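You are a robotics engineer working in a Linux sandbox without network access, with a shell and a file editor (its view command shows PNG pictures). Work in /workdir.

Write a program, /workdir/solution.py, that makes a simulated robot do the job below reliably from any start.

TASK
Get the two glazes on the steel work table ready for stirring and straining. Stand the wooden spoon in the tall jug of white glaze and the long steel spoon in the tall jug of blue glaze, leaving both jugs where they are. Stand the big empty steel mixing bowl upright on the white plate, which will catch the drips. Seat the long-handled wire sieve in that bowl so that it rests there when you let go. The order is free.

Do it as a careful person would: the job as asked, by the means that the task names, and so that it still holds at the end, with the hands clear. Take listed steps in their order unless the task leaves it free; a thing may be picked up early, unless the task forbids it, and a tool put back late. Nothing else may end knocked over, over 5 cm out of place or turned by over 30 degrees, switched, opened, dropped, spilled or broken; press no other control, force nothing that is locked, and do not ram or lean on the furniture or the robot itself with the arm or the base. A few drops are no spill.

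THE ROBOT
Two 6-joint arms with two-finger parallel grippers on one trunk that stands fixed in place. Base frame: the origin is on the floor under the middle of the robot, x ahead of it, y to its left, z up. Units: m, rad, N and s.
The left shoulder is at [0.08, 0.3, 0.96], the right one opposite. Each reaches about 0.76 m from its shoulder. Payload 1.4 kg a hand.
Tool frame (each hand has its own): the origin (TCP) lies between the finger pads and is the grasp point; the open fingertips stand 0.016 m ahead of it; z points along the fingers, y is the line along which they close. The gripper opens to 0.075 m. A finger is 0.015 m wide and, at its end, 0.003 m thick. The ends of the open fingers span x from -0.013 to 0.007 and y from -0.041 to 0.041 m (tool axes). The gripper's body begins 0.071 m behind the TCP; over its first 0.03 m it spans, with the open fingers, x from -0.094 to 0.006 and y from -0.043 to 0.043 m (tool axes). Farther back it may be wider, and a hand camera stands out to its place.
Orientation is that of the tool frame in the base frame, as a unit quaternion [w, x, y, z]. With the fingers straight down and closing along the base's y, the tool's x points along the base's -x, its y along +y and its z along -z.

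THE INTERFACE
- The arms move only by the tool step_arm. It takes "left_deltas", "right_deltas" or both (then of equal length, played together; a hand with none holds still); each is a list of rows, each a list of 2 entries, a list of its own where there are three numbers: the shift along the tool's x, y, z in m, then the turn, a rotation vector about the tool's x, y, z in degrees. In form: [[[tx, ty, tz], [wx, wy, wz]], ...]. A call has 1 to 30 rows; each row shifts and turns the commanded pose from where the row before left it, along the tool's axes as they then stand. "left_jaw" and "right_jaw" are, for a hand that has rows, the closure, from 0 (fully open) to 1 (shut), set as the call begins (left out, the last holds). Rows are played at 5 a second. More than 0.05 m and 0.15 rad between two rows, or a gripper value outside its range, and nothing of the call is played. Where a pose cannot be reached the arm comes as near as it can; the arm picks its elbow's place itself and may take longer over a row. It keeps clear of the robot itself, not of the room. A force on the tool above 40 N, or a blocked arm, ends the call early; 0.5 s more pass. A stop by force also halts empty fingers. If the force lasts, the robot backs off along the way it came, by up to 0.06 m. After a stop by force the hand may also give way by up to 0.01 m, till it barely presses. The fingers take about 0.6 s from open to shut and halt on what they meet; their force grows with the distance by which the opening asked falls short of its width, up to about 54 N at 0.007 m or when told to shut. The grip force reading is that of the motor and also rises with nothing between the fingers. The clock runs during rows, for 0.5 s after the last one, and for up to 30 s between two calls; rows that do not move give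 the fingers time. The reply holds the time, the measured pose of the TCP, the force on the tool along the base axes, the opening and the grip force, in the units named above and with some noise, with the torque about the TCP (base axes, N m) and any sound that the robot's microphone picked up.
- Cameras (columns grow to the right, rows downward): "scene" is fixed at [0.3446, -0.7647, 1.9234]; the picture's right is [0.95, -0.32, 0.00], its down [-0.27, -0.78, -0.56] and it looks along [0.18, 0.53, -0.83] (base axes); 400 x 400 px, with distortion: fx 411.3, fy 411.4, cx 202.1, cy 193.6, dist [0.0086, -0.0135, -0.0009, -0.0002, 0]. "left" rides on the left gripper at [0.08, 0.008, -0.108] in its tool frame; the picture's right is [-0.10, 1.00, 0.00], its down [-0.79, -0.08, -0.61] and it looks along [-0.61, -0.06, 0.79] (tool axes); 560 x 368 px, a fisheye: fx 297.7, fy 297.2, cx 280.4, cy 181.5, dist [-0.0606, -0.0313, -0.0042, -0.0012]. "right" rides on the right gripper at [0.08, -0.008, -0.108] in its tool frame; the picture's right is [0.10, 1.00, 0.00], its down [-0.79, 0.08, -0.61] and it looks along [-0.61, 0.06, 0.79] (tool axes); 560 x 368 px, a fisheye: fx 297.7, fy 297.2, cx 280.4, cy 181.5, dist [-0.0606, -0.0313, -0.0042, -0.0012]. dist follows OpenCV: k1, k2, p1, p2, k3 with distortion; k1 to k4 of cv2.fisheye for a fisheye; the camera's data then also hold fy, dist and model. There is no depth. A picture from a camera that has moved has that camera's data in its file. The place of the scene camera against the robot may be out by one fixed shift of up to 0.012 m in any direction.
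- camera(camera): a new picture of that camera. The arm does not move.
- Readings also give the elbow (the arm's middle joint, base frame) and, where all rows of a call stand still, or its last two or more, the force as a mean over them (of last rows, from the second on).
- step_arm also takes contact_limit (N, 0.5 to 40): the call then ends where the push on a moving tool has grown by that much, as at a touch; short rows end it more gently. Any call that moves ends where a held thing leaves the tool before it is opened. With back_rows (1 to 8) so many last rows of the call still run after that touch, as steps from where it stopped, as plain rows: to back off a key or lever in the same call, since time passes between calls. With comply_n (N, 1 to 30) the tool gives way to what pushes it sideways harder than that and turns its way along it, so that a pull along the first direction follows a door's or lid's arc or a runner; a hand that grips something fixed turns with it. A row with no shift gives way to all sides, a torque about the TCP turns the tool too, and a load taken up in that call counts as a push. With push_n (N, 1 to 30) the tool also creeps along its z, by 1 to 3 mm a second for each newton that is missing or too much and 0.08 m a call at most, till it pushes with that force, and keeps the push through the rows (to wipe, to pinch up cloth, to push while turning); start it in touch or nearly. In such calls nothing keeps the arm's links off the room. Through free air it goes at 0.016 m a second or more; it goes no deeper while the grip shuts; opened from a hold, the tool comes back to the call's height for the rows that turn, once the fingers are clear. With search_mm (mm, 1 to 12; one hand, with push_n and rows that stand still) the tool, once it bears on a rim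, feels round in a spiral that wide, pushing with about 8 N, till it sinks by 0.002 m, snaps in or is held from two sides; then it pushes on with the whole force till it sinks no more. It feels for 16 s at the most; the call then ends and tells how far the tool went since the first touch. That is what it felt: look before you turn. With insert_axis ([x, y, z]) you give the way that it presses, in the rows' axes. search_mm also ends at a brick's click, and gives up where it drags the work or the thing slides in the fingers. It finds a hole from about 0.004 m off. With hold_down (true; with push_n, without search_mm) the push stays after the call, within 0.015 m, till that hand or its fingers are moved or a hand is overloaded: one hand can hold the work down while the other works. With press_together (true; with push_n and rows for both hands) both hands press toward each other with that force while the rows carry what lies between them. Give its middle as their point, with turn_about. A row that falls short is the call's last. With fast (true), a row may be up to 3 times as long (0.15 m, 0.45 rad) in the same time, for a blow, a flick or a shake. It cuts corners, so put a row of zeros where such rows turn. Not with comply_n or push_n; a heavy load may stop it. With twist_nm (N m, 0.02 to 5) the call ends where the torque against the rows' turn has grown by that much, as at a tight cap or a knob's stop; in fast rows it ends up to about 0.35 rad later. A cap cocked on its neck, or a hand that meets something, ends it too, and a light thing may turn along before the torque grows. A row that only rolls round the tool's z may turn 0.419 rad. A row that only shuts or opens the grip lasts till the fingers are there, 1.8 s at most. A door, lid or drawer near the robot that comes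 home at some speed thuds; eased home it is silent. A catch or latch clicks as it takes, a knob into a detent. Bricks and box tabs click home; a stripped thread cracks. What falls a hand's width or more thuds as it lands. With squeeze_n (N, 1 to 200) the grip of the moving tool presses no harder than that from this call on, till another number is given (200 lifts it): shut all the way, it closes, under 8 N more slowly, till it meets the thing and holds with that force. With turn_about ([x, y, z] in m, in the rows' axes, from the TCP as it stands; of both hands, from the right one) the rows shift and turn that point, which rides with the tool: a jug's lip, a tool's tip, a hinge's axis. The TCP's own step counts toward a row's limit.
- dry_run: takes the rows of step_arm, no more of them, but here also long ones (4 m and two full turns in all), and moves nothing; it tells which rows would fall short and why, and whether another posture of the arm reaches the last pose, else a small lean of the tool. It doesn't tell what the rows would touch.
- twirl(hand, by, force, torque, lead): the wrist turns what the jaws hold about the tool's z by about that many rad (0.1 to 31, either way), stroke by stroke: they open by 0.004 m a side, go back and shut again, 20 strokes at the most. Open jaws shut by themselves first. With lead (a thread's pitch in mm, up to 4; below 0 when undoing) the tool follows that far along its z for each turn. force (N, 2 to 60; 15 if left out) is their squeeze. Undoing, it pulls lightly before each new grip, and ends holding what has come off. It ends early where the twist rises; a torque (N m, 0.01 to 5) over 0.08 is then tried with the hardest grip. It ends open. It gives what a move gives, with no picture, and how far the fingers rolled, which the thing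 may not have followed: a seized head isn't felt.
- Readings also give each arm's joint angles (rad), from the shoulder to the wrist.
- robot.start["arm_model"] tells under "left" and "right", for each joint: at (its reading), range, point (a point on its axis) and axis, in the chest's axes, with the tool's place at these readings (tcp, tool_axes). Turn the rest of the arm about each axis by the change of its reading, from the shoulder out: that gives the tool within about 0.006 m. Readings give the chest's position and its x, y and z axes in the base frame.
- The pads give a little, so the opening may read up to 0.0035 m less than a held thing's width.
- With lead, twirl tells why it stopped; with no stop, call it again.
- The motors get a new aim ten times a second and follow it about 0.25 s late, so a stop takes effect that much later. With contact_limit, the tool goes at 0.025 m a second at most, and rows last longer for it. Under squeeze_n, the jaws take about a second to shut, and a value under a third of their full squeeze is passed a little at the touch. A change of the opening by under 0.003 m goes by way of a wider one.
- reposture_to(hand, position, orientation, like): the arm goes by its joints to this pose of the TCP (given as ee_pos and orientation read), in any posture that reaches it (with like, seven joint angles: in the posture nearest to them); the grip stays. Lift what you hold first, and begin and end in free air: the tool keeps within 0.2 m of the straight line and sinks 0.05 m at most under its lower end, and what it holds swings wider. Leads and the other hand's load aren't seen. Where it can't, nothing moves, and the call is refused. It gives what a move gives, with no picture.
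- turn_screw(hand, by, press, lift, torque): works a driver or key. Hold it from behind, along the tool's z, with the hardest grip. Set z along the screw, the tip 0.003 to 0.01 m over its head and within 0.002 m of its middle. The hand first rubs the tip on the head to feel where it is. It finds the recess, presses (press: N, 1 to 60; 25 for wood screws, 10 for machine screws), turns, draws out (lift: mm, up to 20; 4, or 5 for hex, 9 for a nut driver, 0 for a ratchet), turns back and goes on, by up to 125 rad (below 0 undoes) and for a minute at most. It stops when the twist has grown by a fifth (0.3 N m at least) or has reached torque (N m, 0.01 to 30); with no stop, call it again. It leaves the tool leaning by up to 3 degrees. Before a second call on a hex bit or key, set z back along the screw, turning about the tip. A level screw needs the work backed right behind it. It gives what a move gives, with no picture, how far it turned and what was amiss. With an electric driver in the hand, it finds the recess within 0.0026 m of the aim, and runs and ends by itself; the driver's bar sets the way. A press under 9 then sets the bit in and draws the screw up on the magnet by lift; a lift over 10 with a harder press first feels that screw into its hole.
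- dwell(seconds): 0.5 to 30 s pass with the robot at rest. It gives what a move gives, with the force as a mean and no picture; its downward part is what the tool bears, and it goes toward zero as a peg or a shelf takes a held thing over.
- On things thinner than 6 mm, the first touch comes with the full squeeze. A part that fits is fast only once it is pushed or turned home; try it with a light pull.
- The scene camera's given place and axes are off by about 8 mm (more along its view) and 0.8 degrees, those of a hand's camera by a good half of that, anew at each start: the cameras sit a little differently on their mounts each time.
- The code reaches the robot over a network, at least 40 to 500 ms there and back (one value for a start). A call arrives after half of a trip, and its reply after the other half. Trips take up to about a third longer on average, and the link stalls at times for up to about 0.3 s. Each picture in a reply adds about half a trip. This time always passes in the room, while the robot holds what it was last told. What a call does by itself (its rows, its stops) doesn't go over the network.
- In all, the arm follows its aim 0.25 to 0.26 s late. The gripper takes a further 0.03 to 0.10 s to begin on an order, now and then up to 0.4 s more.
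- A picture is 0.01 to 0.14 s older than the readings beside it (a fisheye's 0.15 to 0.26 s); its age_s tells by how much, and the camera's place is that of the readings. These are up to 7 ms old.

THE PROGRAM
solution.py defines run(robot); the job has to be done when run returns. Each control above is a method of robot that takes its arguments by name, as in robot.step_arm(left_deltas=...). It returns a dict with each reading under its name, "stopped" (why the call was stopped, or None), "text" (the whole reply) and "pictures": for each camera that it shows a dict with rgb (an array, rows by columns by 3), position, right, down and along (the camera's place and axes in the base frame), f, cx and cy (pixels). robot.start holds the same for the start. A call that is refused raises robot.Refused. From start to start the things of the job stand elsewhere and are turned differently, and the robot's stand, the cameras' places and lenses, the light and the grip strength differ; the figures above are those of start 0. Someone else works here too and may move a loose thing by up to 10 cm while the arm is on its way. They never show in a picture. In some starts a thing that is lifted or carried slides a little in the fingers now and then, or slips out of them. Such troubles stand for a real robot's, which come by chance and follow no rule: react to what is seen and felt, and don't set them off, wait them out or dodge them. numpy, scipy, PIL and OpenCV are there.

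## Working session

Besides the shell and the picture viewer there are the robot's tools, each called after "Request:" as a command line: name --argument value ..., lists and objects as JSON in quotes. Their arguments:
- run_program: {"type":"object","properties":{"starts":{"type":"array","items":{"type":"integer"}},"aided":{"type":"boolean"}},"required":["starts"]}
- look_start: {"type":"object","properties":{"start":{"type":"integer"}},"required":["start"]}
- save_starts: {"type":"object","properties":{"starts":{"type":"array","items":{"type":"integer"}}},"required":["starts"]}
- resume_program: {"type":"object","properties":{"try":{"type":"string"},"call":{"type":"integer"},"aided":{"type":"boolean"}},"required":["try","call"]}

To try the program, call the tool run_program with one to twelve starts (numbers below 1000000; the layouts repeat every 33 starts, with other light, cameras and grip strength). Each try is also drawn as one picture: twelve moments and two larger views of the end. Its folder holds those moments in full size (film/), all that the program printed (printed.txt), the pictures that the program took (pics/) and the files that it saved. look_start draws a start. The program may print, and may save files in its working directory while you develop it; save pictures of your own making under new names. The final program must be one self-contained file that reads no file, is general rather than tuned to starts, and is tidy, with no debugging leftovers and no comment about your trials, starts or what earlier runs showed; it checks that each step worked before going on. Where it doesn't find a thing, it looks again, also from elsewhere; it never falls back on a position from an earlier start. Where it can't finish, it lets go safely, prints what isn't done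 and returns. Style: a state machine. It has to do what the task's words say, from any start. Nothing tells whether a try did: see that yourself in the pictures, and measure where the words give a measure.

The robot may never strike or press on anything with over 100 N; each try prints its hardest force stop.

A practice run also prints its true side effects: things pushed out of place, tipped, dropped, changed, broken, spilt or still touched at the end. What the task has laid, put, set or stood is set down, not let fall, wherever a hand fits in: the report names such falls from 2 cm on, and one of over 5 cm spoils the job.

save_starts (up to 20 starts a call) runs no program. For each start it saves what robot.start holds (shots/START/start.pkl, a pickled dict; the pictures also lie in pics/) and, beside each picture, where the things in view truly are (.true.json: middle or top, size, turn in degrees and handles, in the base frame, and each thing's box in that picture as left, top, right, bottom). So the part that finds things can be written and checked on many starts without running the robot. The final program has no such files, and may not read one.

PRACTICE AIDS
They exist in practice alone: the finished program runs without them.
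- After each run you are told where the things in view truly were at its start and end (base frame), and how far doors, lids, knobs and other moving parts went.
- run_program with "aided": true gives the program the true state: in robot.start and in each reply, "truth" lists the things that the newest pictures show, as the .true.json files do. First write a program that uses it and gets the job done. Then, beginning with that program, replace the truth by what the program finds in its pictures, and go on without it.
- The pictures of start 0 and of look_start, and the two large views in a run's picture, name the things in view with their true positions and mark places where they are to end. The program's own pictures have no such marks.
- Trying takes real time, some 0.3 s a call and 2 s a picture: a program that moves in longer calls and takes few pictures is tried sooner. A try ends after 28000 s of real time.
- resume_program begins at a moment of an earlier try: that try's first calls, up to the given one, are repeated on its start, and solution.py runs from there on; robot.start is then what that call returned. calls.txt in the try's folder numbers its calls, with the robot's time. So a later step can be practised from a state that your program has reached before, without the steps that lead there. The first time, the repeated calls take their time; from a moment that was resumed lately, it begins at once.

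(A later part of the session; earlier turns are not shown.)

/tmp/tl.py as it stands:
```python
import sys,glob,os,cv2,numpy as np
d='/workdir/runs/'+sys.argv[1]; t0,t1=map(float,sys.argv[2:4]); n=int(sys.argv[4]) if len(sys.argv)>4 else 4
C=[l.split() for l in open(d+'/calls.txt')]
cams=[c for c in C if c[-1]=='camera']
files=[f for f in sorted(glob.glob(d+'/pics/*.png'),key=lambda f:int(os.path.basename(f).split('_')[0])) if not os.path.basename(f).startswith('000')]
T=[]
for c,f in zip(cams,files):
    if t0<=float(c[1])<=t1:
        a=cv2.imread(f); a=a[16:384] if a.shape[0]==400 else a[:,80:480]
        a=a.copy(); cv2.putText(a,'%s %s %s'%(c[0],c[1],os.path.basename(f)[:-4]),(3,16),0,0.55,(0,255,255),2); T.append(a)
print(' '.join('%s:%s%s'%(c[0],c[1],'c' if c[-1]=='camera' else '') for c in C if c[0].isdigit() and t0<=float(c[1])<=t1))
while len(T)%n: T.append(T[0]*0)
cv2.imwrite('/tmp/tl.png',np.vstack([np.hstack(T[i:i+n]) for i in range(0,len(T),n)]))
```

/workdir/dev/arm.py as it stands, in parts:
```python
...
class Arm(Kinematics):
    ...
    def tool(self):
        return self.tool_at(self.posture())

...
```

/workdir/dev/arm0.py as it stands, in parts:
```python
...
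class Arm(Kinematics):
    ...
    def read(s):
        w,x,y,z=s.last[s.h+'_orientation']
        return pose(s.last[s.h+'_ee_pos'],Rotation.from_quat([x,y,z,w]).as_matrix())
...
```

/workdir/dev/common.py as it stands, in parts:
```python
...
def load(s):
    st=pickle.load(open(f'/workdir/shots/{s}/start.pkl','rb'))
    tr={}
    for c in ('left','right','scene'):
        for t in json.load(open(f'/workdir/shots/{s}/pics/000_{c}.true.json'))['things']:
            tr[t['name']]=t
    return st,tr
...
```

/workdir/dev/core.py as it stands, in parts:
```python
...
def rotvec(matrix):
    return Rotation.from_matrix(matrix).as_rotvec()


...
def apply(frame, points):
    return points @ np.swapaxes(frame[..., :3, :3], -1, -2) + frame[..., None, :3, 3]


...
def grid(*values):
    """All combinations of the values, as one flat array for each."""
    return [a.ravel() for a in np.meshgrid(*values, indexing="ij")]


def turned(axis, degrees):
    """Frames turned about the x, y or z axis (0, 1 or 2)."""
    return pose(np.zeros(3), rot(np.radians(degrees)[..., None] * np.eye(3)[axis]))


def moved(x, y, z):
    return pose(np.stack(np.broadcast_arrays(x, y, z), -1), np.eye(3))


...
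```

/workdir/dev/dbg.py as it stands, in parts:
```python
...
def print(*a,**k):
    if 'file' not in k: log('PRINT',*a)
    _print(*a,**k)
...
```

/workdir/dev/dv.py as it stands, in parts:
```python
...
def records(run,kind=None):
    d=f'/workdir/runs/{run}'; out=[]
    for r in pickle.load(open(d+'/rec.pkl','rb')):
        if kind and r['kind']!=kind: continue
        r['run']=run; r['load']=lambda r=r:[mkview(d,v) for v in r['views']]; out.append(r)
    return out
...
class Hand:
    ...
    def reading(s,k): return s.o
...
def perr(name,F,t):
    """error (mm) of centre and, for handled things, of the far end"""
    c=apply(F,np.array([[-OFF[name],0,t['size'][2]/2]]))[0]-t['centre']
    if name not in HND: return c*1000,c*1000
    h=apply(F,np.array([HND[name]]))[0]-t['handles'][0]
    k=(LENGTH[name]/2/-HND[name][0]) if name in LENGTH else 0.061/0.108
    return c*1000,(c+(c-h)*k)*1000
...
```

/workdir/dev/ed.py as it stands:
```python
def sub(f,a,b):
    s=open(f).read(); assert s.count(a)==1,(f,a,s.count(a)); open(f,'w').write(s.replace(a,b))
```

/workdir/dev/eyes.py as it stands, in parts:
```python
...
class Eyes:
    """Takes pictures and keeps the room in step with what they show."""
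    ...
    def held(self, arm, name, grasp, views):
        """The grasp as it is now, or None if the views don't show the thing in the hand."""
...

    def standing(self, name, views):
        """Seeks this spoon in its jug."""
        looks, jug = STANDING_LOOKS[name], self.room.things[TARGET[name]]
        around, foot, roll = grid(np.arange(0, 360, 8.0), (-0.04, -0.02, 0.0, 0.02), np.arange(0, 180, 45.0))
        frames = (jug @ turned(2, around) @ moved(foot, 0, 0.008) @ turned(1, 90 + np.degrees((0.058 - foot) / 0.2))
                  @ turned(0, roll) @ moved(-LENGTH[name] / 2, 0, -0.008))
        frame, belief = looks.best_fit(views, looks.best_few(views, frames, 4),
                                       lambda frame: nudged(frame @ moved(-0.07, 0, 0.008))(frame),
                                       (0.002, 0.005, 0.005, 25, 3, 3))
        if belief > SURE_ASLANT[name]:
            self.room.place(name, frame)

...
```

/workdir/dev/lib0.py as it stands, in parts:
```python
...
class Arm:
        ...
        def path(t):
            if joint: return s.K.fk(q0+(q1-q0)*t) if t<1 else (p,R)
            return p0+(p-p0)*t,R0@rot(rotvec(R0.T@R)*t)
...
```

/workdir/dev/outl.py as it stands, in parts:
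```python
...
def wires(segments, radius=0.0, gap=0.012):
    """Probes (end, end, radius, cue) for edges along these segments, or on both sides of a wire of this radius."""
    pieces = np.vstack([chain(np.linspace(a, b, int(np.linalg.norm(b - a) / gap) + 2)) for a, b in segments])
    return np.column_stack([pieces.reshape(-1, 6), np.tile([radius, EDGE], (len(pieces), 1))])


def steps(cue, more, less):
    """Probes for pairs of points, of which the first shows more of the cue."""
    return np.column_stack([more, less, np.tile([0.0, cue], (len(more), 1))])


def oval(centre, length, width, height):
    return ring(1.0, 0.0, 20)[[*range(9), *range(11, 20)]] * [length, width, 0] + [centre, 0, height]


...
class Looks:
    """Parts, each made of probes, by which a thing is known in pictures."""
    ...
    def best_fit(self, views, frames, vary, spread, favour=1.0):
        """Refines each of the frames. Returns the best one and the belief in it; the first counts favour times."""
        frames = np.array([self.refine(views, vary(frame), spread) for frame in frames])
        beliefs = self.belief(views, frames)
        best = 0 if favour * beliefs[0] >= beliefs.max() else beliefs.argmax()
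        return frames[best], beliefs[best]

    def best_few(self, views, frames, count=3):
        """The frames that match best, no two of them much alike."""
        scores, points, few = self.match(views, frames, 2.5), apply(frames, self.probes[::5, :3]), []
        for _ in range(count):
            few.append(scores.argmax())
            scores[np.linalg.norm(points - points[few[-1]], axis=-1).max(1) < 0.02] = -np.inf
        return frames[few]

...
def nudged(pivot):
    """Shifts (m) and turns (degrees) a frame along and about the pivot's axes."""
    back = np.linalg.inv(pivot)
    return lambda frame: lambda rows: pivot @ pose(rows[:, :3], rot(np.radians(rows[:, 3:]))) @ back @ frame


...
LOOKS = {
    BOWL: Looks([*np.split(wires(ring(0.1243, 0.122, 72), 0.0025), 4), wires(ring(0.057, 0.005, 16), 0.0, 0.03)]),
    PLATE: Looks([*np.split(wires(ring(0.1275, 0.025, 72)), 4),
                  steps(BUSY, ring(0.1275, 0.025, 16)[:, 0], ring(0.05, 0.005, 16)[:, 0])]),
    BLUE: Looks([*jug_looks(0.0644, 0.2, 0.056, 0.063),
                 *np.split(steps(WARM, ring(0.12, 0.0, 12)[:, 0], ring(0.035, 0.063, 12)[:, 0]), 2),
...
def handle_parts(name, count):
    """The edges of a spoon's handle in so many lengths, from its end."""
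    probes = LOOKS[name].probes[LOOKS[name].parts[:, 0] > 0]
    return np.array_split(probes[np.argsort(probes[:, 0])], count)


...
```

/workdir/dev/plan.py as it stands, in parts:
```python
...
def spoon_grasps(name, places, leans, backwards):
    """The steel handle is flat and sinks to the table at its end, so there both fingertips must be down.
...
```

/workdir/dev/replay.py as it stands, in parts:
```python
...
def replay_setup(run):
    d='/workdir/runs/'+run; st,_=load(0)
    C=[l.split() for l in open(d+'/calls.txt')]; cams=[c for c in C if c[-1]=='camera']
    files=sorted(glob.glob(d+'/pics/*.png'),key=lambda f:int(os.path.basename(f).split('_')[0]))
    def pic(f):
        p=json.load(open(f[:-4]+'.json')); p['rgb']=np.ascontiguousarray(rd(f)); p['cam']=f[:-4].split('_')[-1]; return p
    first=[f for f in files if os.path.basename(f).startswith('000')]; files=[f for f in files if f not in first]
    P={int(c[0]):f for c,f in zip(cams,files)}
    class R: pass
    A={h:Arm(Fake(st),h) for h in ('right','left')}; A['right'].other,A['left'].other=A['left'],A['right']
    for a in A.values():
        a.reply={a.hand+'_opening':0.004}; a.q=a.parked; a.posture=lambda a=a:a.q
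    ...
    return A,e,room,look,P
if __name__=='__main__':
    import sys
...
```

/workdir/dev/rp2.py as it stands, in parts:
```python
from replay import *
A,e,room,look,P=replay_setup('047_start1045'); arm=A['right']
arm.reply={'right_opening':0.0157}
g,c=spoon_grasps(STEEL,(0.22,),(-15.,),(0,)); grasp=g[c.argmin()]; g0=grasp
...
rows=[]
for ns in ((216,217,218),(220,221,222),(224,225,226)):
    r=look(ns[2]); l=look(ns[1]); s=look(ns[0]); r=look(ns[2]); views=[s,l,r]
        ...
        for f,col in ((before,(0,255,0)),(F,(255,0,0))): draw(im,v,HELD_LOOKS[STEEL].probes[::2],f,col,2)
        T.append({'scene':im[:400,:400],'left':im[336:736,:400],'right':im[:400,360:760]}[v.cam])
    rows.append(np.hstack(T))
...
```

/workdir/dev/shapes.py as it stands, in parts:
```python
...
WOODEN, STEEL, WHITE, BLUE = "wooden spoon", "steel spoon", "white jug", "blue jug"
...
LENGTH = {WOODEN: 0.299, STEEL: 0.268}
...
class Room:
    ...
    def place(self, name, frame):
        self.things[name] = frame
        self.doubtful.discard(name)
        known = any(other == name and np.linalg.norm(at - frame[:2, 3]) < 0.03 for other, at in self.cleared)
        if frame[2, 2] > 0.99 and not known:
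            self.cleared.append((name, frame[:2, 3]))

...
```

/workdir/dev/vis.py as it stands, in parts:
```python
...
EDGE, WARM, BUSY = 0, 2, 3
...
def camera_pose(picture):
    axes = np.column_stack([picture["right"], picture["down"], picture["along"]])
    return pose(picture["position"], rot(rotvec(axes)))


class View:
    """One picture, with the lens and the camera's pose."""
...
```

View /tmp/rp.png

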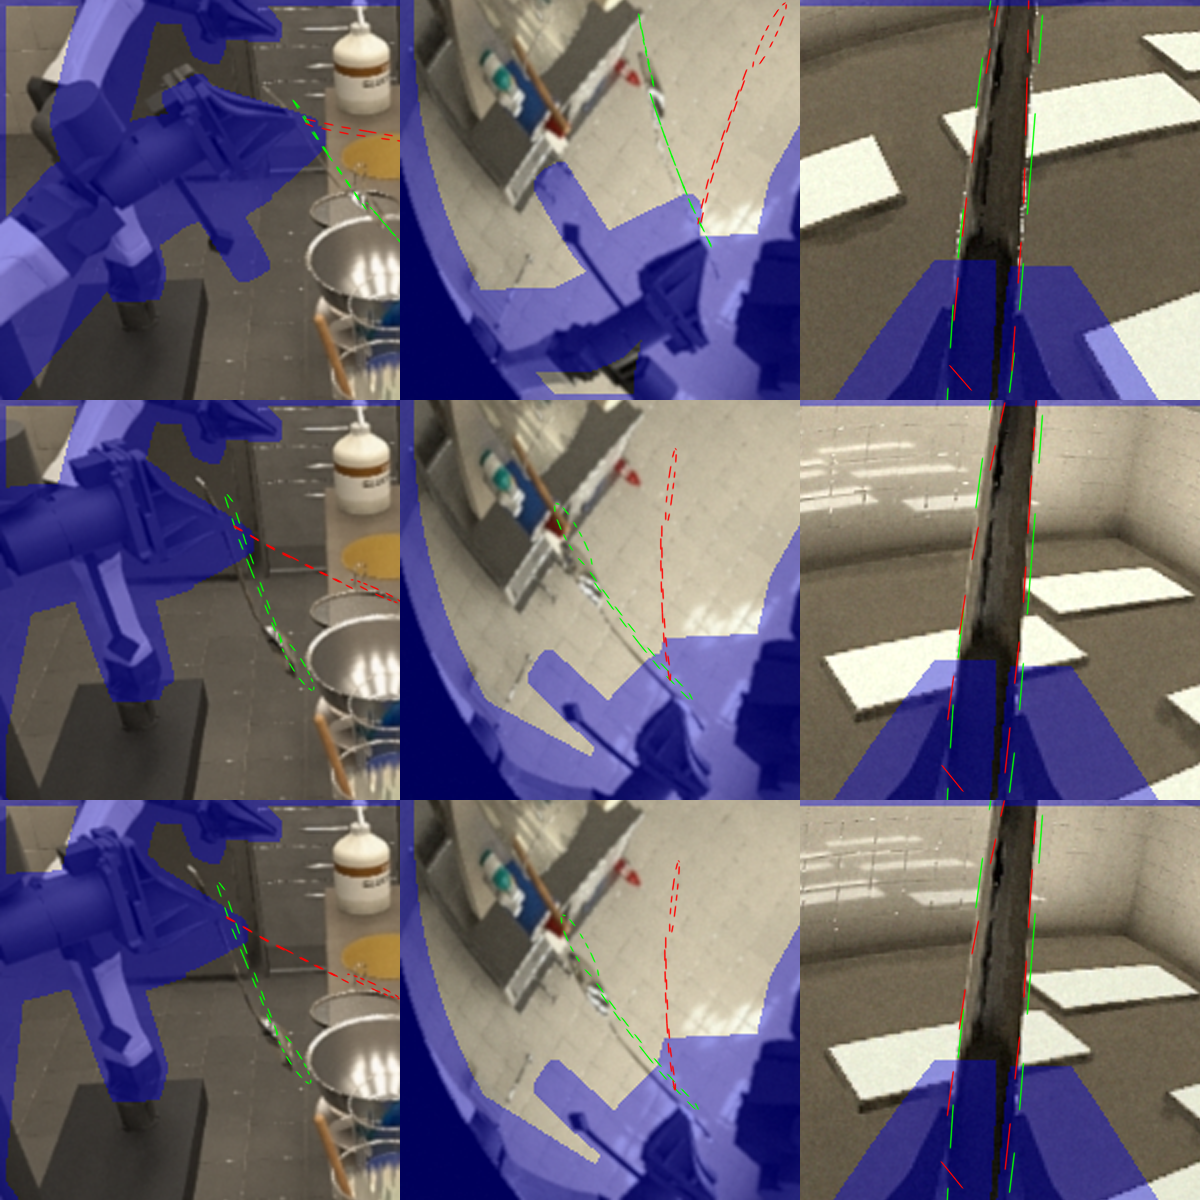

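```bash
cd /workdir/dev; export OMP_NUM_THREADS=1; python3 - <<'EOF'
s=open('rp2.py').read()
s=s.replace("047_start1045","047_start1044").replace("((216,217,218),(220,221,222),(224,225,226))","((211,212,213),)").replace("0.0157","OPENING").replace("from replay import *","from replay import *\nimport sys; OPENING=float(sys.argv[1])")
s=s.replace("T.append({'scene':im[:400,:400],'left':im[336:736,:400],'right':im[:400,360:760]}[v.cam])","T.append({'scene':im[100:600,100:600],'left':im[236:736,:500],'right':im[:500,310:810]}[v.cam])")
open('rp3.py','w').write(s)
EOF
python3 rp3.py 0.0017; python3 /tmp/tl.py 047_start1044 434 482 5 | cut -c1-100; python3 - <<'EOF'
import cv2,numpy as np
a=cv2.imread('/tmp/rp.png'); b=cv2.imread('/tmp/tl.png')[:368]; b=cv2.resize(b,(a.shape[1],int(368*a.shape[1]/b.shape[1])),interpolation=cv2.INTER_AREA); cv2.imwrite('/tmp/rp.png',np.vstack([a,b]))
EOF
```

```text
(211, 212, 213) [ 25. -19.  80.  11.   9.  -4.]
   0.22 head [ 527.  -61. 1191.] shift [-2.  3.  3.] turn [87. -1. 24.] [('scene', [1.0, 5.0, 4.0], [4.0, 11.0, 16.0]), ('left', [1.0, 1.0, 4.0], [5.0, 16.0, 21.0]), ('right', [1.0, 7.0, 0.0], [2.0, 8.0, 0.0])]
   0.18 head [ 537.  -59. 1223.] shift [-19.   5.  -4.] turn [85. -8. 28.] [('scene', [0.0, -0.0, 6.0], [1.0, 13.0, 17.0]), ('left', [0.0, 3.0, 6.0], [1.0, 16.0, 21.0]), ('right', [0.0, 14.0, 0.0], [0.0, 12.0, 0.0])]
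   0.15 head [ 501.  -81. 1215.] shift [-38.   2. -10.] turn [88.  0. 21.] [('scene', [1.0, 3.0, 2.0], [2.0, 11.0, 17.0]), ('left', [0.0, -0.0, 2.0], [0.0, 14.0, 21.0]), ('right', [0.0, 10.0, 0.0], [0.0, 10.0, 0.0])]
   0.26 head [ 549.  -48. 1222.] shift [-8.  4. -1.] turn [ 83. -10.  30.] [('scene', [1.0, -0.0, 7.0], [2.0, 13.0, 17.0]), ('left', [0.0, 3.0, 5.0], [3.0, 16.0, 21.0]), ('right', [2.0, 11.0, 0.0], [2.0, 10.0, 0.0])]
199:434.8 200:435.1c 201:435.6c 202:437.4 203:438.9 204:440.3 205:442.1 206:444.7 207:446.7 208:450.
```

View /tmp/rp.png

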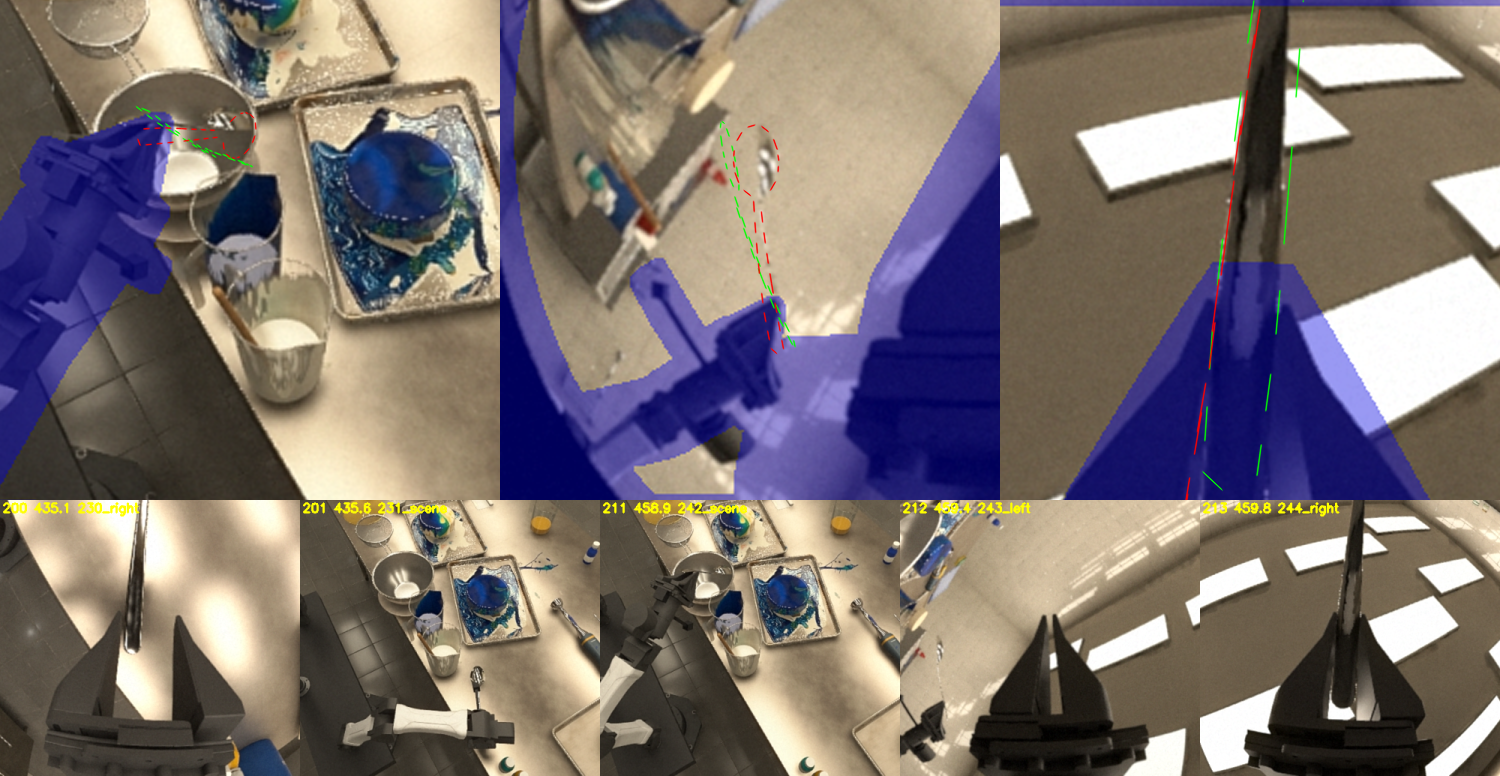

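```bash
cd /workdir/dev; export OMP_NUM_THREADS=1; python3 rp3.py 0.015 | cut -c1-230; sed -n '/def support/,/def from_above/p' vis.py | head -60; grep -n "def handle_parts" -A8 outl.py; cat > hs.py <<'EOF'
from dv import *
out=[]
for d in sorted(glob.glob('/workdir/runs/0[2-4]*/rec.pkl')):
    run=d.split('/')[-2]
    try: rs=[r for r in records(run,'held') if r['args'][1] in LENGTH]
    except Exception as ex: print(run,ex); continue
    for r in rs:
        n=r['args'][1]; t=r['truth'].get(n)
        if not t or r['n']-t['n']>3: continue
        try: vs=r['load']()
        except Exception as ex: continue
        out.append(dict(run=run,n=r['n'],name=n,hand=r['args'][0],grasp=r['args'][2],truth=t,views=[dict(v.__dict__,fields={}) for v in vs]))
pickle.dump(out,open('/tmp/heldset.pkl','wb')); print(len(out),collections.Counter(o['name'] for o in out),len({o['run'] for o in out}),sorted({o['run'][:3] for o in out}))
EOF
time python3 hs.py
```

```text
(211, 212, 213) [ 25. -19.  80.  11.   9.  -4.]
   0.18 head [ 524.  -62. 1190.] shift [-2. -0. -2.] turn [-0.  1. -2.] [('scene', [-1.0, 7.0, 3.0], [3.0, 13.0, 13.0]), ('left', [1.0, 1.0, 3.0], [6.0, 16.0, 20.0]), ('right', [2.0, 4.0, 0.0], [2.0, 8.0, 0.0])]
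   0.16 head [ 539.  -37. 1253.] shift [-25.  -0. -17.] turn [  1. -16.   1.] [('scene', [0.0, 1.0, 3.0], [1.0, 9.0, 14.0]), ('left', [0.0, 4.0, 8.0], [0.0, 14.0, 20.0]), ('right', [0.0, 13.0, 0.0], [0.0, 12.0, 0.0])]
   0.15 head [ 528.  -43. 1262.] shift [-38.  -1. -26.] turn [  1. -16.   1.] [('scene', [-0.0, 0.0, 4.0], [1.0, 7.0, 14.0]), ('left', [0.0, 3.0, 9.0], [0.0, 11.0, 20.0]), ('right', [0.0, 9.0, 1.0], [0.0, 10.0, 1.0])]
   0.17 head [ 552.  -32. 1241.] shift [-11.   0.  -6.] turn [  0. -16.  -0.] [('scene', [0.0, 2.0, 1.0], [1.0, 12.0, 14.0]), ('left', [0.0, 5.0, 7.0], [2.0, 16.0, 20.0]), ('right', [0.0, 10.0, 0.0], [0.0, 12.0, 0.0])]
    def support(self, probes, frames, blur):
        """For each frame and probe: how well the picture bears the probe out, and how far it is in view."""
        if blur not in self.fields:
            self.fields[blur] = cv2.GaussianBlur(cue_field(self.rgb, self.free), (0, 0), blur)
        local, cue = np.linalg.inv(self.frame) @ frames, probes[:, 7]
        first, last = apply(local, probes[:, :3]), apply(local, probes[:, 3:6])
        a, b = self.lens(first), self.lens(last)
        dx, dy = np.moveaxis(unit(b - a), -1, 0)
        radius = 2 * self.focal[0] * probes[:, 6] / np.linalg.norm(first + last, axis=-1)
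        side = np.stack([-dy, dx], -1) * radius[..., None]
        edge = (cue == EDGE)[:, None]
        one = self.sample(self.fields[blur], np.where(edge, (a + b) / 2 + side, a))
        two = self.sample(self.fields[blur], np.where(edge, (a + b) / 2 - side, b))
        both, step = (one + two) / 2, one * two[..., 4:] - two * one[..., 4:]
        weight = np.minimum(np.linalg.norm(b - a, axis=-1) / 3, 1)
        along = both[..., 0] * (dx * dx - dy * dy) + both[..., 1] * 2 * dx * dy
        agree = np.select([cue == EDGE, cue == WARM], [along, np.tanh(step[..., WARM])], step[..., BUSY])
        return agree * weight, np.where(cue == EDGE, both[..., 4], one[..., 4] * two[..., 4]) * weight

    def from_above(self, height):
163:def handle_parts(name, count):
164-    """The edges of a spoon's handle in so many lengths, from its end."""
165-    probes = LOOKS[name].probes[LOOKS[name].parts[:, 0] > 0]
166-    return np.array_split(probes[np.argsort(probes[:, 0])], count)
167-
168-
169-HELD_LOOKS = {**LOOKS, STEEL: Looks([*handle_parts(STEEL, 2), wires(oval(0.094, 0.04, 0.028, 0.012))])}
170-NECK = np.array([(0.068, -0.008, 0.008), (0.068, 0.008, 0.008), (0.062, 0, 0.01), (0.072, 0, 0.006)] * 2)
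171-STANDING_LOOKS = {
62 Counter({'wooden spoon': 32, 'steel spoon': 30}) 24 ['030', '032', '039', '045', '048']
real	0m2.153s
user	0m1.798s
sys	0m0.324s
```

```bash
cd /workdir/dev; sed -n '/^def cue_field/,/def support/p' vis.py; sed -n '/^def spoon_looks/,/^def sieve_looks/p' outl.py | head -30; cat > hs2.py <<'EOF'
from replay import *
S=pickle.load(open('/tmp/heldset.pkl','rb'))
def earlier(run,v,n,arms,corr):
    """last picture of the same fixed camera taken before the carry began"""
    d='/workdir/runs/'+run; C=[l.split() for l in open(d+'/calls.txt')]; cams=[int(c[0]) for c in C if c[-1]=='camera']
    files=[f for f in sorted(glob.glob(d+'/pics/*.png'),key=lambda f:int(os.path.basename(f).split('_')[0])) if not os.path.basename(f).startswith('000')]
    now=json.load(open(v['file'][:-4]+'.json'))
    for c,f in list(zip(cams,files))[::-1]:
        if c<n and v['camera'] in os.path.basename(f):
            p=json.load(open(f[:-4]+'.json'))
            if np.linalg.norm(np.subtract(p['position'],now['position']))<0.0006: return c,f
    return None,None
recs={}
for o in S:
    log=open('/workdir/runs/%s/log.txt'%o['run']).read().split('\n')
    start=max(int(l.split('call')[1].split()[0]) for l in log if l.startswith('CARRY') and int(l.split('call')[1].split()[0])<o['n'])
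    if o['run'] not in recs: recs[o['run']]={v['index']:v for r in pickle.load(open('/workdir/runs/%s/rec.pkl'%o['run'],'rb')) for v in r['views']}
    for v in o['views']:
        if v['camera']==o['hand'][0]: continue
        c,f=earlier(o['run'],v,start,None,None)
        v['before']=None if f is None else (np.ascontiguousarray(rd(f)),cv2.imdecode(recs[o['run']][c]['free'],0) if c in recs[o['run']] else None)
print(collections.Counter((v['camera'],v.get('before') is not None,v.get('before') is not None and v['before'][1] is not None) for o in S for v in o['views']))
# the failed tries
for run,op,groups,bs,bl,own in (('047_start1045',0.0157,((216,217,218),(220,221,222),(224,225,226)),206,199,205),('047_start1044',0.015,((211,212,213),),201,190,200)):
    A,e,room,look,P=replay_setup(run); arm=A['right']
    g,c=spoon_grasps(STEEL,(0.22,),(-15.,),(0,)); g=g[c.argmin()]
    arm.reply={'right_opening':0.036}; look(own); b={'scene':look(bs),'left':look(bl)}; arm.reply={'right_opening':op}
    for ns in groups:
        look(ns[2]); vs=[look(n) for n in ns]
        S.append(dict(run=run,n=ns[0],name=STEEL,hand=('right',arm.tool(),op),grasp=g,truth=None,views=[dict(v.__dict__,camera=v.cam,before=(b[v.cam].rgb,b[v.cam].free) if v.cam in b else None) for v in vs]))
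pickle.dump(S,open('/tmp/heldset2.pkl','wb'))
T=[]
for o in (S[-4],S[-1],S[3],S[20]):
    row=[]
    for v in o['views'][:2]:
        if v.get('before') is None: row.append(np.zeros((260,400,3),np.uint8)); continue
        d=np.clip(128+2*(v['rgb'].astype(int)-v['before'][0]),0,255).astype(np.uint8); row.append(d[:260,:400] if v['camera']=='scene' else d[108:,:400])
    T.append(np.vstack(row))
cv2.imwrite('/tmp/rp.png',np.hstack(T)[...,::-1])
EOF
OMP_NUM_THREADS=1 python3 hs2.py
```

```text
def cue_field(rgb, free):
    """Per pixel: the edge's direction (as a doubled angle), warmth of colour, fine detail, and whether it counts."""
    smooth = cv2.GaussianBlur(rgb.astype(np.float32), (0, 0), 0.9)
    sharp = smooth - cv2.GaussianBlur(smooth, (0, 0), 5.0)
    gx, gy = (cv2.Sobel(sharp, cv2.CV_32F, *d, scale=1 / 8) for d in ((1, 0), (0, 1)))
    xx, yy, xy = (gx * gx).mean(2), (gy * gy).mean(2), (gx * gy).mean(2)
    contrast = cv2.GaussianBlur(xx + yy, (0, 0), 2.5) + 2.0
    light = np.log(smooth + 20)
    detail = light.mean(2) - cv2.GaussianBlur(light.mean(2), (0, 0), 2.0)
    detail = np.sqrt(cv2.GaussianBlur(detail * detail, (0, 0), 1.5))
    return np.dstack([(yy - xx) / contrast, -2 * xy / contrast, 2.5 * (light[..., 0] - light[..., 2]),
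                      2.5 * detail / (detail + 0.04), np.ones_like(xx)]) * free[..., None]


CELLS = np.dstack([*np.meshgrid(np.arange(0.2, 0.95, 0.002), np.arange(-0.9, 0.9, 0.002)), np.full((900, 375), TABLE)])


def camera_pose(picture):
    axes = np.column_stack([picture["right"], picture["down"], picture["along"]])
    return pose(picture["position"], rot(rotvec(axes)))


class View:
    """One picture, with the lens and the camera's pose."""

    def __init__(self, picture):
        self.rgb, self.frame = np.asarray(picture["rgb"]), camera_pose(picture)
        self.focal = np.array([picture["f"], picture.get("fy", picture["f"])])
        self.centre = np.array([picture["cx"], picture["cy"]])
        self.dist = np.array(picture.get("dist", np.zeros(5)), float)
        self.fisheye = picture.get("model") == "fisheye"
        self.free = np.zeros(self.rgb.shape[:2], np.uint8)
        self.free[3:-3, 3:-3] = 1
        if self.fisheye:
            rows, columns = np.indices(self.free.shape)
            self.free[np.hypot(columns - self.centre[0], rows - self.centre[1]) > 0.92 * self.focal[0]] = 0
        self.fields = {}

    def lens(self, local):
        x, y, z, k = local[..., 0], local[..., 1], local[..., 2], self.dist
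        if self.fisheye:
            radius = np.hypot(x, y) + 1e-9
            angle = np.arctan2(radius, z)
            scale = angle * self.squeeze(angle) / radius
            flat = np.stack([x * scale, y * scale], -1)
        else:
            x, y = x / np.maximum(z, 1e-3), y / np.maximum(z, 1e-3)
            r2 = np.minimum(x * x + y * y, 1.5)
            scale = 1 + r2 * (k[0] + r2 * (k[1] + r2 * k[4]))
            flat = np.stack([x * scale + 2 * k[2] * x * y + k[3] * (r2 + 2 * x * x),
                             y * scale + 2 * k[3] * x * y + k[2] * (r2 + 2 * y * y)], -1)
        return flat * self.focal + self.centre

    def squeeze(self, angle):
        a2, k = np.minimum(angle, 1.15) ** 2, self.dist
        return 1 + a2 * (k[0] + a2 * (k[1] + a2 * (k[2] + a2 * k[3])))

    def project(self, points):
        return self.lens((points - self.frame[:3, 3]) @ self.frame[:3, :3])

    def rays(self, pixels):
        """Unit rays of a fisheye's pixels, in the camera's axes."""
        flat = (np.asarray(pixels, float) - self.centre) / self.focal
        radius = np.linalg.norm(flat, axis=-1, keepdims=True) + 1e-9
        angle = radius
        for _ in range(15):
            angle = radius / self.squeeze(angle)
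        return np.concatenate([flat * np.sin(angle) / radius, np.cos(angle)], -1)

    def without(self, parts, margin=2):
        """The view less what these convex parts hide."""
        hidden, view = np.zeros_like(self.free), copy.copy(self)
        for corners in parts:
            if (corners.mean(0) - self.frame[:3, 3]) @ self.frame[:3, 2] > 0:
                if len(corners) < 30:
                    corners = np.reshape([corners[:, None] * t + corners * (1 - t) for t in (0.25, 0.5)], (-1, 3))
                cv2.fillConvexPoly(hidden, cv2.convexHull(np.int32(np.clip(self.project(corners), -3000, 3000))), 1)
        view.free, view.fields = self.free & ~cv2.dilate(hidden, np.ones((2 * margin + 1,) * 2, np.uint8)), {}
        return view

    def shows(self, points):
        """The share of these points that is in view."""
        return self.sample(self.free, self.project(points)).mean()

    def sample(self, image, pixels):
        flat = np.clip(pixels, -50, 3000).astype(np.float32).reshape(-1, pixels.shape[-2], 2)
        return cv2.remap(image, flat, None, cv2.INTER_LINEAR).reshape(*pixels.shape[:-1], -1)

    def support(self, probes, frames, blur):
def spoon_looks(cue, edges, end, centre, length, width):
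    axis = np.linspace((end + 0.006, 0, 0.005), (centre - length - 0.02, 0, 0.012), 14)
    head = oval(centre, 0.62 * length, 0.62 * width, 0.012)[:, 0]
    round_head = oval(centre, length + 0.018, width + 0.018, 0.005)[:, 0]
    return [edges, wires(oval(centre, length, width, 0.012), 0.0, 0.02), steps(cue, head, round_head),
            steps(cue, axis, axis + [0, 0.025, 0]), steps(cue, axis, axis - [0, 0.025, 0]),
            steps(cue, axis[[0, 0, 1, 1]], axis[[0, 1, 0, 1]] - [0.035, 0, 0])]


def sieve_looks():
Counter({('scene', True, True): 62, ('right', False, False): 62, ('left', True, True): 41, ('left', False, False): 21})
```

View /tmp/rp.png

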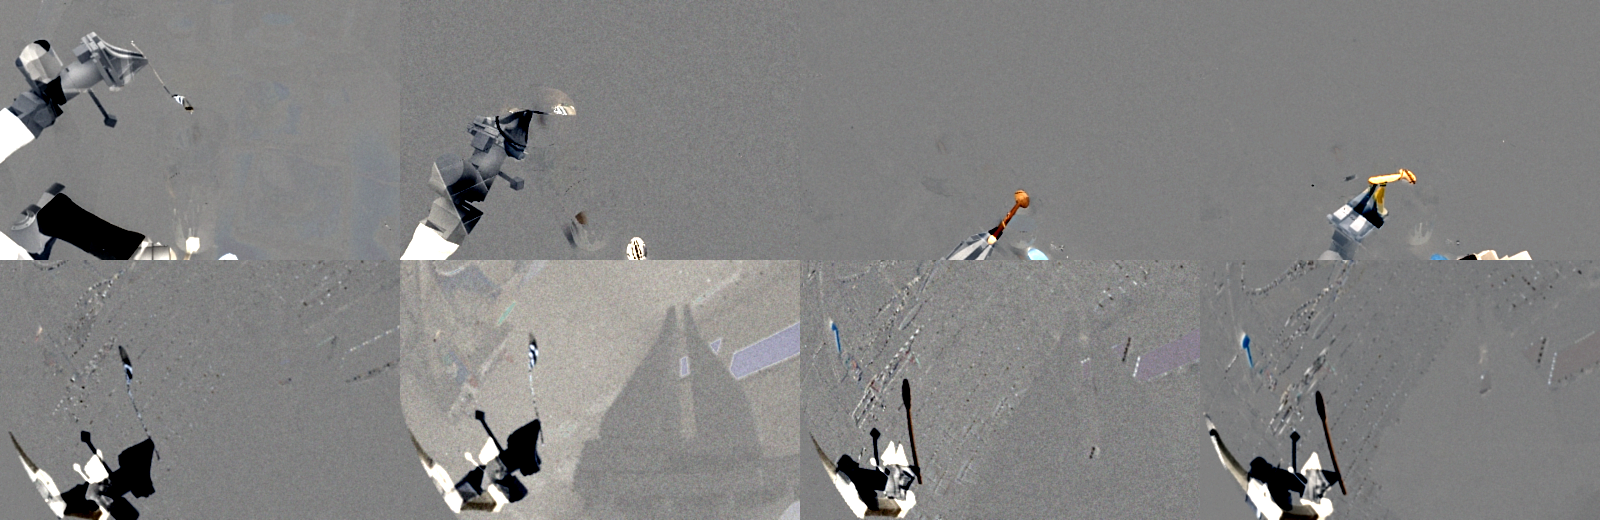

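```bash
cd /workdir/dev; export OMP_NUM_THREADS=1; grep -n "^def steps" -A5 outl.py; grep -n "^def oval" -A4 outl.py; cat > e6.py <<'EOF'
from ed import sub
sub('vis.py','''    def shows(self, points):
''','''    def since(self, earlier):
        """A view that is black, but red where this one differs from an earlier one from the same place."""
        now, then = (cv2.GaussianBlur(view.rgb.astype(np.float32), (0, 0), 0.8) + 40 for view in (self, earlier))
        ratio, view = np.log(now / then), copy.copy(self)
        change = abs(ratio - np.median(ratio, (0, 1))).max(2)
        view.rgb = np.clip(change - 2 * np.median(change), 0, 0.2)[..., None] * [200, 0, 0]
        view.free, view.fields = self.free & earlier.free, {}
        return view

    def shows(self, points):
''')
sub('outl.py','''HELD_LOOKS = {**LOOKS, STEEL: Looks([*handle_parts(STEEL, 2), wires(oval(0.094, 0.04, 0.028, 0.012))])}
''','''def silhouette(name, xs, zs):
    """Handle, head and tip of a spoon as they stand out from what is round them, seen from any side."""
    def stretch(first, last, count, offsets):
        x = np.linspace(first, last, count)
        inside = np.column_stack([x, 0 * x, np.interp(x, xs, zs)])
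        return np.vstack([steps(WARM, inside, inside + offset) for offset in offsets])

    tip, sides = LENGTH[name] / 2, np.array([(0, 1, 0), (0, -1, 0), (0, 0, 1), (0, 0, -1)])
    return Looks([stretch(0.005 - tip, tip - 0.09, 12, 0.02 * sides),
                  stretch(tip - 0.07, tip - 0.02, 5, [0, 0.04, 0.025] * sides),
                  stretch(tip - 0.02, tip - 0.008, 3, [(0.026, 0, 0), (0.034, 0, 0)] * 2)])


SILHOUETTES = {WOODEN: silhouette(WOODEN, (-0.15, 0.15), (0.006, 0.008)),
               STEEL: silhouette(STEEL, (-0.133, -0.08, 0.05, 0.094, 0.134), (0.002, 0.008, 0.018, 0.008, 0.012))}
HELD_LOOKS = {**LOOKS, STEEL: Looks([*handle_parts(STEEL, 2), wires(oval(0.094, 0.04, 0.028, 0.012))])}
''')
sub('eyes.py','''    def standing(self, name, views):
''','''    def held_spoon(self, arm, name, grasp, views):
        """The like for a spoon, which may have slid or swung in the fingers. The views show only what has changed."""
        looks, tool, pinch = SILHOUETTES[name], arm.tool(), moved(*grasp[:3, 3])
        on_edge = name == STEEL and arm.reading("opening") < 0.006 and abs(grasp[1, 1]) > 0.7
        slide, depth, pivot, roll = grid(np.arange(-0.09, 0.05, 0.01), (-0.008, 0.0, 0.008), np.arange(-45, 46, 2.5),
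                                         (-90.0, 90.0) if on_edge else (0.0,))
        frames = (tool @ moved(0, 0, depth) @ turned(1, pivot) @ np.linalg.inv(grasp)
                  @ pinch @ turned(0, roll) @ np.linalg.inv(pinch) @ moved(slide, 0, 0))
        frame, belief = looks.best_fit(views, looks.best_few(views, frames, 4), nudged(tool),
                                       (0.006, 0.005, 0.006, 3, 3, 3))
        return np.linalg.inv(frame) @ tool if belief > 0.17 else None

    def standing(self, name, views):
''')
EOF
python3 e6.py; cat > ht.py <<'EOF'
from dv import *
import sys
S=pickle.load(open('/tmp/heldset2.pkl','rb')); e=Eyes.__new__(Eyes); last={}
_b=Looks.best_fit
def bf(s,*a,**k): r=_b(s,*a,**k); last['r']=r; return r
Looks.best_fit=bf
def mk(d):
    v=View.__new__(View); v.__dict__.update(d); v.fields={}; return v
def changes(o):
    out=[]
    for d in o['views']:
        if d.get('before') is not None:
            b=mk(d); b.rgb,b.free=d['before']; out.append(mk(d).since(b))
    return out
def tiperr(o,F):
    tip=apply(F,np.array([[LENGTH[o['name']]/2-0.02,0,0.01]]))[0]
    if o['truth'] is None: return tip*1000
    return perr(o['name'],F,o['truth'])[1]
if __name__=='__main__':
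  part=int(sys.argv[1]); R=[]
  for i,o in list(enumerate(S))[part::2]:
    h=Hand(o['hand']); e.held(h,o['name'],o['grasp'],[mk(d) for d in o['views']]); F0,b0=last['r']
    vs=changes(o); e.held_spoon(h,o['name'],o['grasp'],vs); F,b=last['r']
    d=np.linalg.inv(h.tool())@F@o['grasp']
    R.append((i,o['name'][0],len(vs),o['hand'][2],b0,tiperr(o,F0),b,tiperr(o,F),d,o['truth'] is None,F))
  pickle.dump(R,open(f'/tmp/ht{part}.pkl','wb'))
EOF
cat > ht2.py <<'EOF'
from dv import *
R=sorted(pickle.load(open('/tmp/ht0.pkl','rb'))+pickle.load(open('/tmp/ht1.pkl','rb')),key=lambda r:r[0]); N=np.linalg.norm
for n in 'ws':
  for k in (1,2):
    Q=[r for r in R if r[1]==n and r[2]==k and not r[9]]
    if Q: print(n,k,'views',len(Q),'old xy err',np.percentile([N(r[5][:2]) for r in Q],(50,90,100)).round(),'z',np.percentile([abs(r[5][2]) for r in Q],(50,90,100)).round(),'| new',np.percentile([N(r[7][:2]) for r in Q],(50,90,100)).round(),'z',np.percentile([abs(r[7][2]) for r in Q],(50,90,100)).round(),'mean',np.mean([r[7] for r in Q],0).round(),'belief',np.percentile([r[6] for r in Q],(0,10,50)).round(2))
for r in R:
    if r[9] or N(r[7])>22 or r[6]<0.3: print(r[0],r[1],r[2],'open %.3f old %.2f'%(r[3],r[4]),r[5].round(),'new %.2f'%r[6],r[7].round(),(r[8][:3,3]*1000).round(),np.degrees(rotvec(r[8][:3,:3])).round())
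EOF
time (python3 ht.py 0 & python3 ht.py 1; wait); python3 ht2.py
```

```text
12:def steps(cue, more, less):
13-    """Probes for pairs of points, of which the first shows more of the cue."""
14-    return np.column_stack([more, less, np.tile([0.0, cue], (len(more), 1))])
15-
16-
17-def oval(centre, length, width, height):
17:def oval(centre, length, width, height):
18-    return ring(1.0, 0.0, 20)[[*range(9), *range(11, 20)]] * [length, width, 0] + [centre, 0, height]
19-
20-
21-def mirrored(points):
w 1 views 20 old xy err [ 6. 13. 14.] z [ 8. 12. 27.] | new [14. 25. 31.] z [24. 42. 60.] mean [  3.   4. -20.] belief [0.17 0.45 0.53]
w 2 views 12 old xy err [ 9. 13. 14.] z [ 3.  8. 11.] | new [ 8. 15. 16.] z [4. 6. 7.] mean [-4. -3.  2.] belief [0.5  0.58 0.65]
s 1 views 1 old xy err [15. 15. 15.] z [1. 1. 1.] | new [10. 10. 10.] z [8. 8. 8.] mean [-6.  8. -8.] belief [0.49 0.49 0.49]
s 2 views 29 old xy err [13. 22. 29.] z [ 7. 17. 23.] | new [10. 17. 28.] z [ 4. 11. 13.] mean [-3. -7.  2.] belief [0.37 0.42 0.51]
0 w 1 open 0.011 old 0.51 [-3. -5. 10.] new 0.55 [ -1.  14. -26.] [30.  2.  2.] [-1.  3.  1.]
1 w 1 open 0.011 old 0.53 [-5. -6.  8.] new 0.56 [ -2.  22. -46.] [46.  0. -7.] [-2.  9.  2.]
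13 w 1 open 0.011 old 0.41 [-6. -1. 10.] new 0.52 [ 14.  -1. -29.] [ 39.  -3. -13.] [-2. -3. -2.]
15 w 1 open 0.011 old 0.37 [ -3. -13.  14.] new 0.53 [ -4.   8. -22.] [ 29.  -1. -11.] [-2.  0.  0.]
16 w 1 open 0.011 old 0.38 [ -4. -13.  11.] new 0.52 [ -5.  13. -42.] [40. -2. -1.] [-2. 10.  2.]
18 w 1 open 0.011 old 0.42 [ 3. -5.  8.] new 0.52 [ 14.  15. -60.] [ 38.  -1. -21.] [-3.  5. -1.]
35 w 1 open 0.011 old 0.32 [-8. -4. 10.] new 0.45 [ 12.   3. -41.] [ 0. -0. -7.] [-2.  0. -2.]
36 s 2 open 0.016 old 0.29 [ 21.   3. -21.] new 0.37 [ -1. -28.  -0.] [-38.  -2.  -6.] [ 3.  4. -4.]
37 w 1 open 0.011 old 0.29 [-2.  8.  1.] new 0.56 [ 13.  20. -26.] [ 28.   3. -11.] [ 3. -3.  1.]
38 w 1 open 0.011 old 0.29 [-7.  0.  8.] new 0.53 [ 17.  22. -30.] [ 38.   2. -15.] [ 4. -1.  1.]
40 w 1 open 0.011 old 0.45 [-1. -3.  6.] new 0.17 [-17. -13. -36.] [ 11.   1. -13.] [-0.  6.  1.]
52 w 1 open 0.011 old 0.37 [2. 6. 6.] new 0.43 [ 31.   5. -39.] [ 50.  -3. -15.] [ 1. -0. -2.]
61 s 2 open 0.016 old 0.30 [ 15. -15. -23.] new 0.48 [ -7. -27.   8.] [-37.  -1. -19.] [-3.  1. -1.]
62 s 2 open 0.016 old 0.28 [ 616.   21. 1315.] new 0.42 [ 489.  -36. 1246.] [-36.   0. -20.] [ 2. -2. -1.]
63 s 2 open 0.016 old 0.29 [ 380. -101. 1203.] new 0.54 [ 377. -117. 1228.] [-25.  -1. -23.] [-2.  0. -3.]
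64 s 2 open 0.016 old 0.28 [ 374. -109. 1213.] new 0.55 [ 374. -115. 1239.] [-22.   2. -20.] [-3. -0. -2.]
65 s 2 open 0.015 old 0.18 [ 514.  -66. 1206.] new 0.47 [ 538.  -39. 1248.] [-8.  0. -3.] [  0. -14.  -0.]
real	0m33.639s
user	1m2.168s
sys	0m3.113s
```

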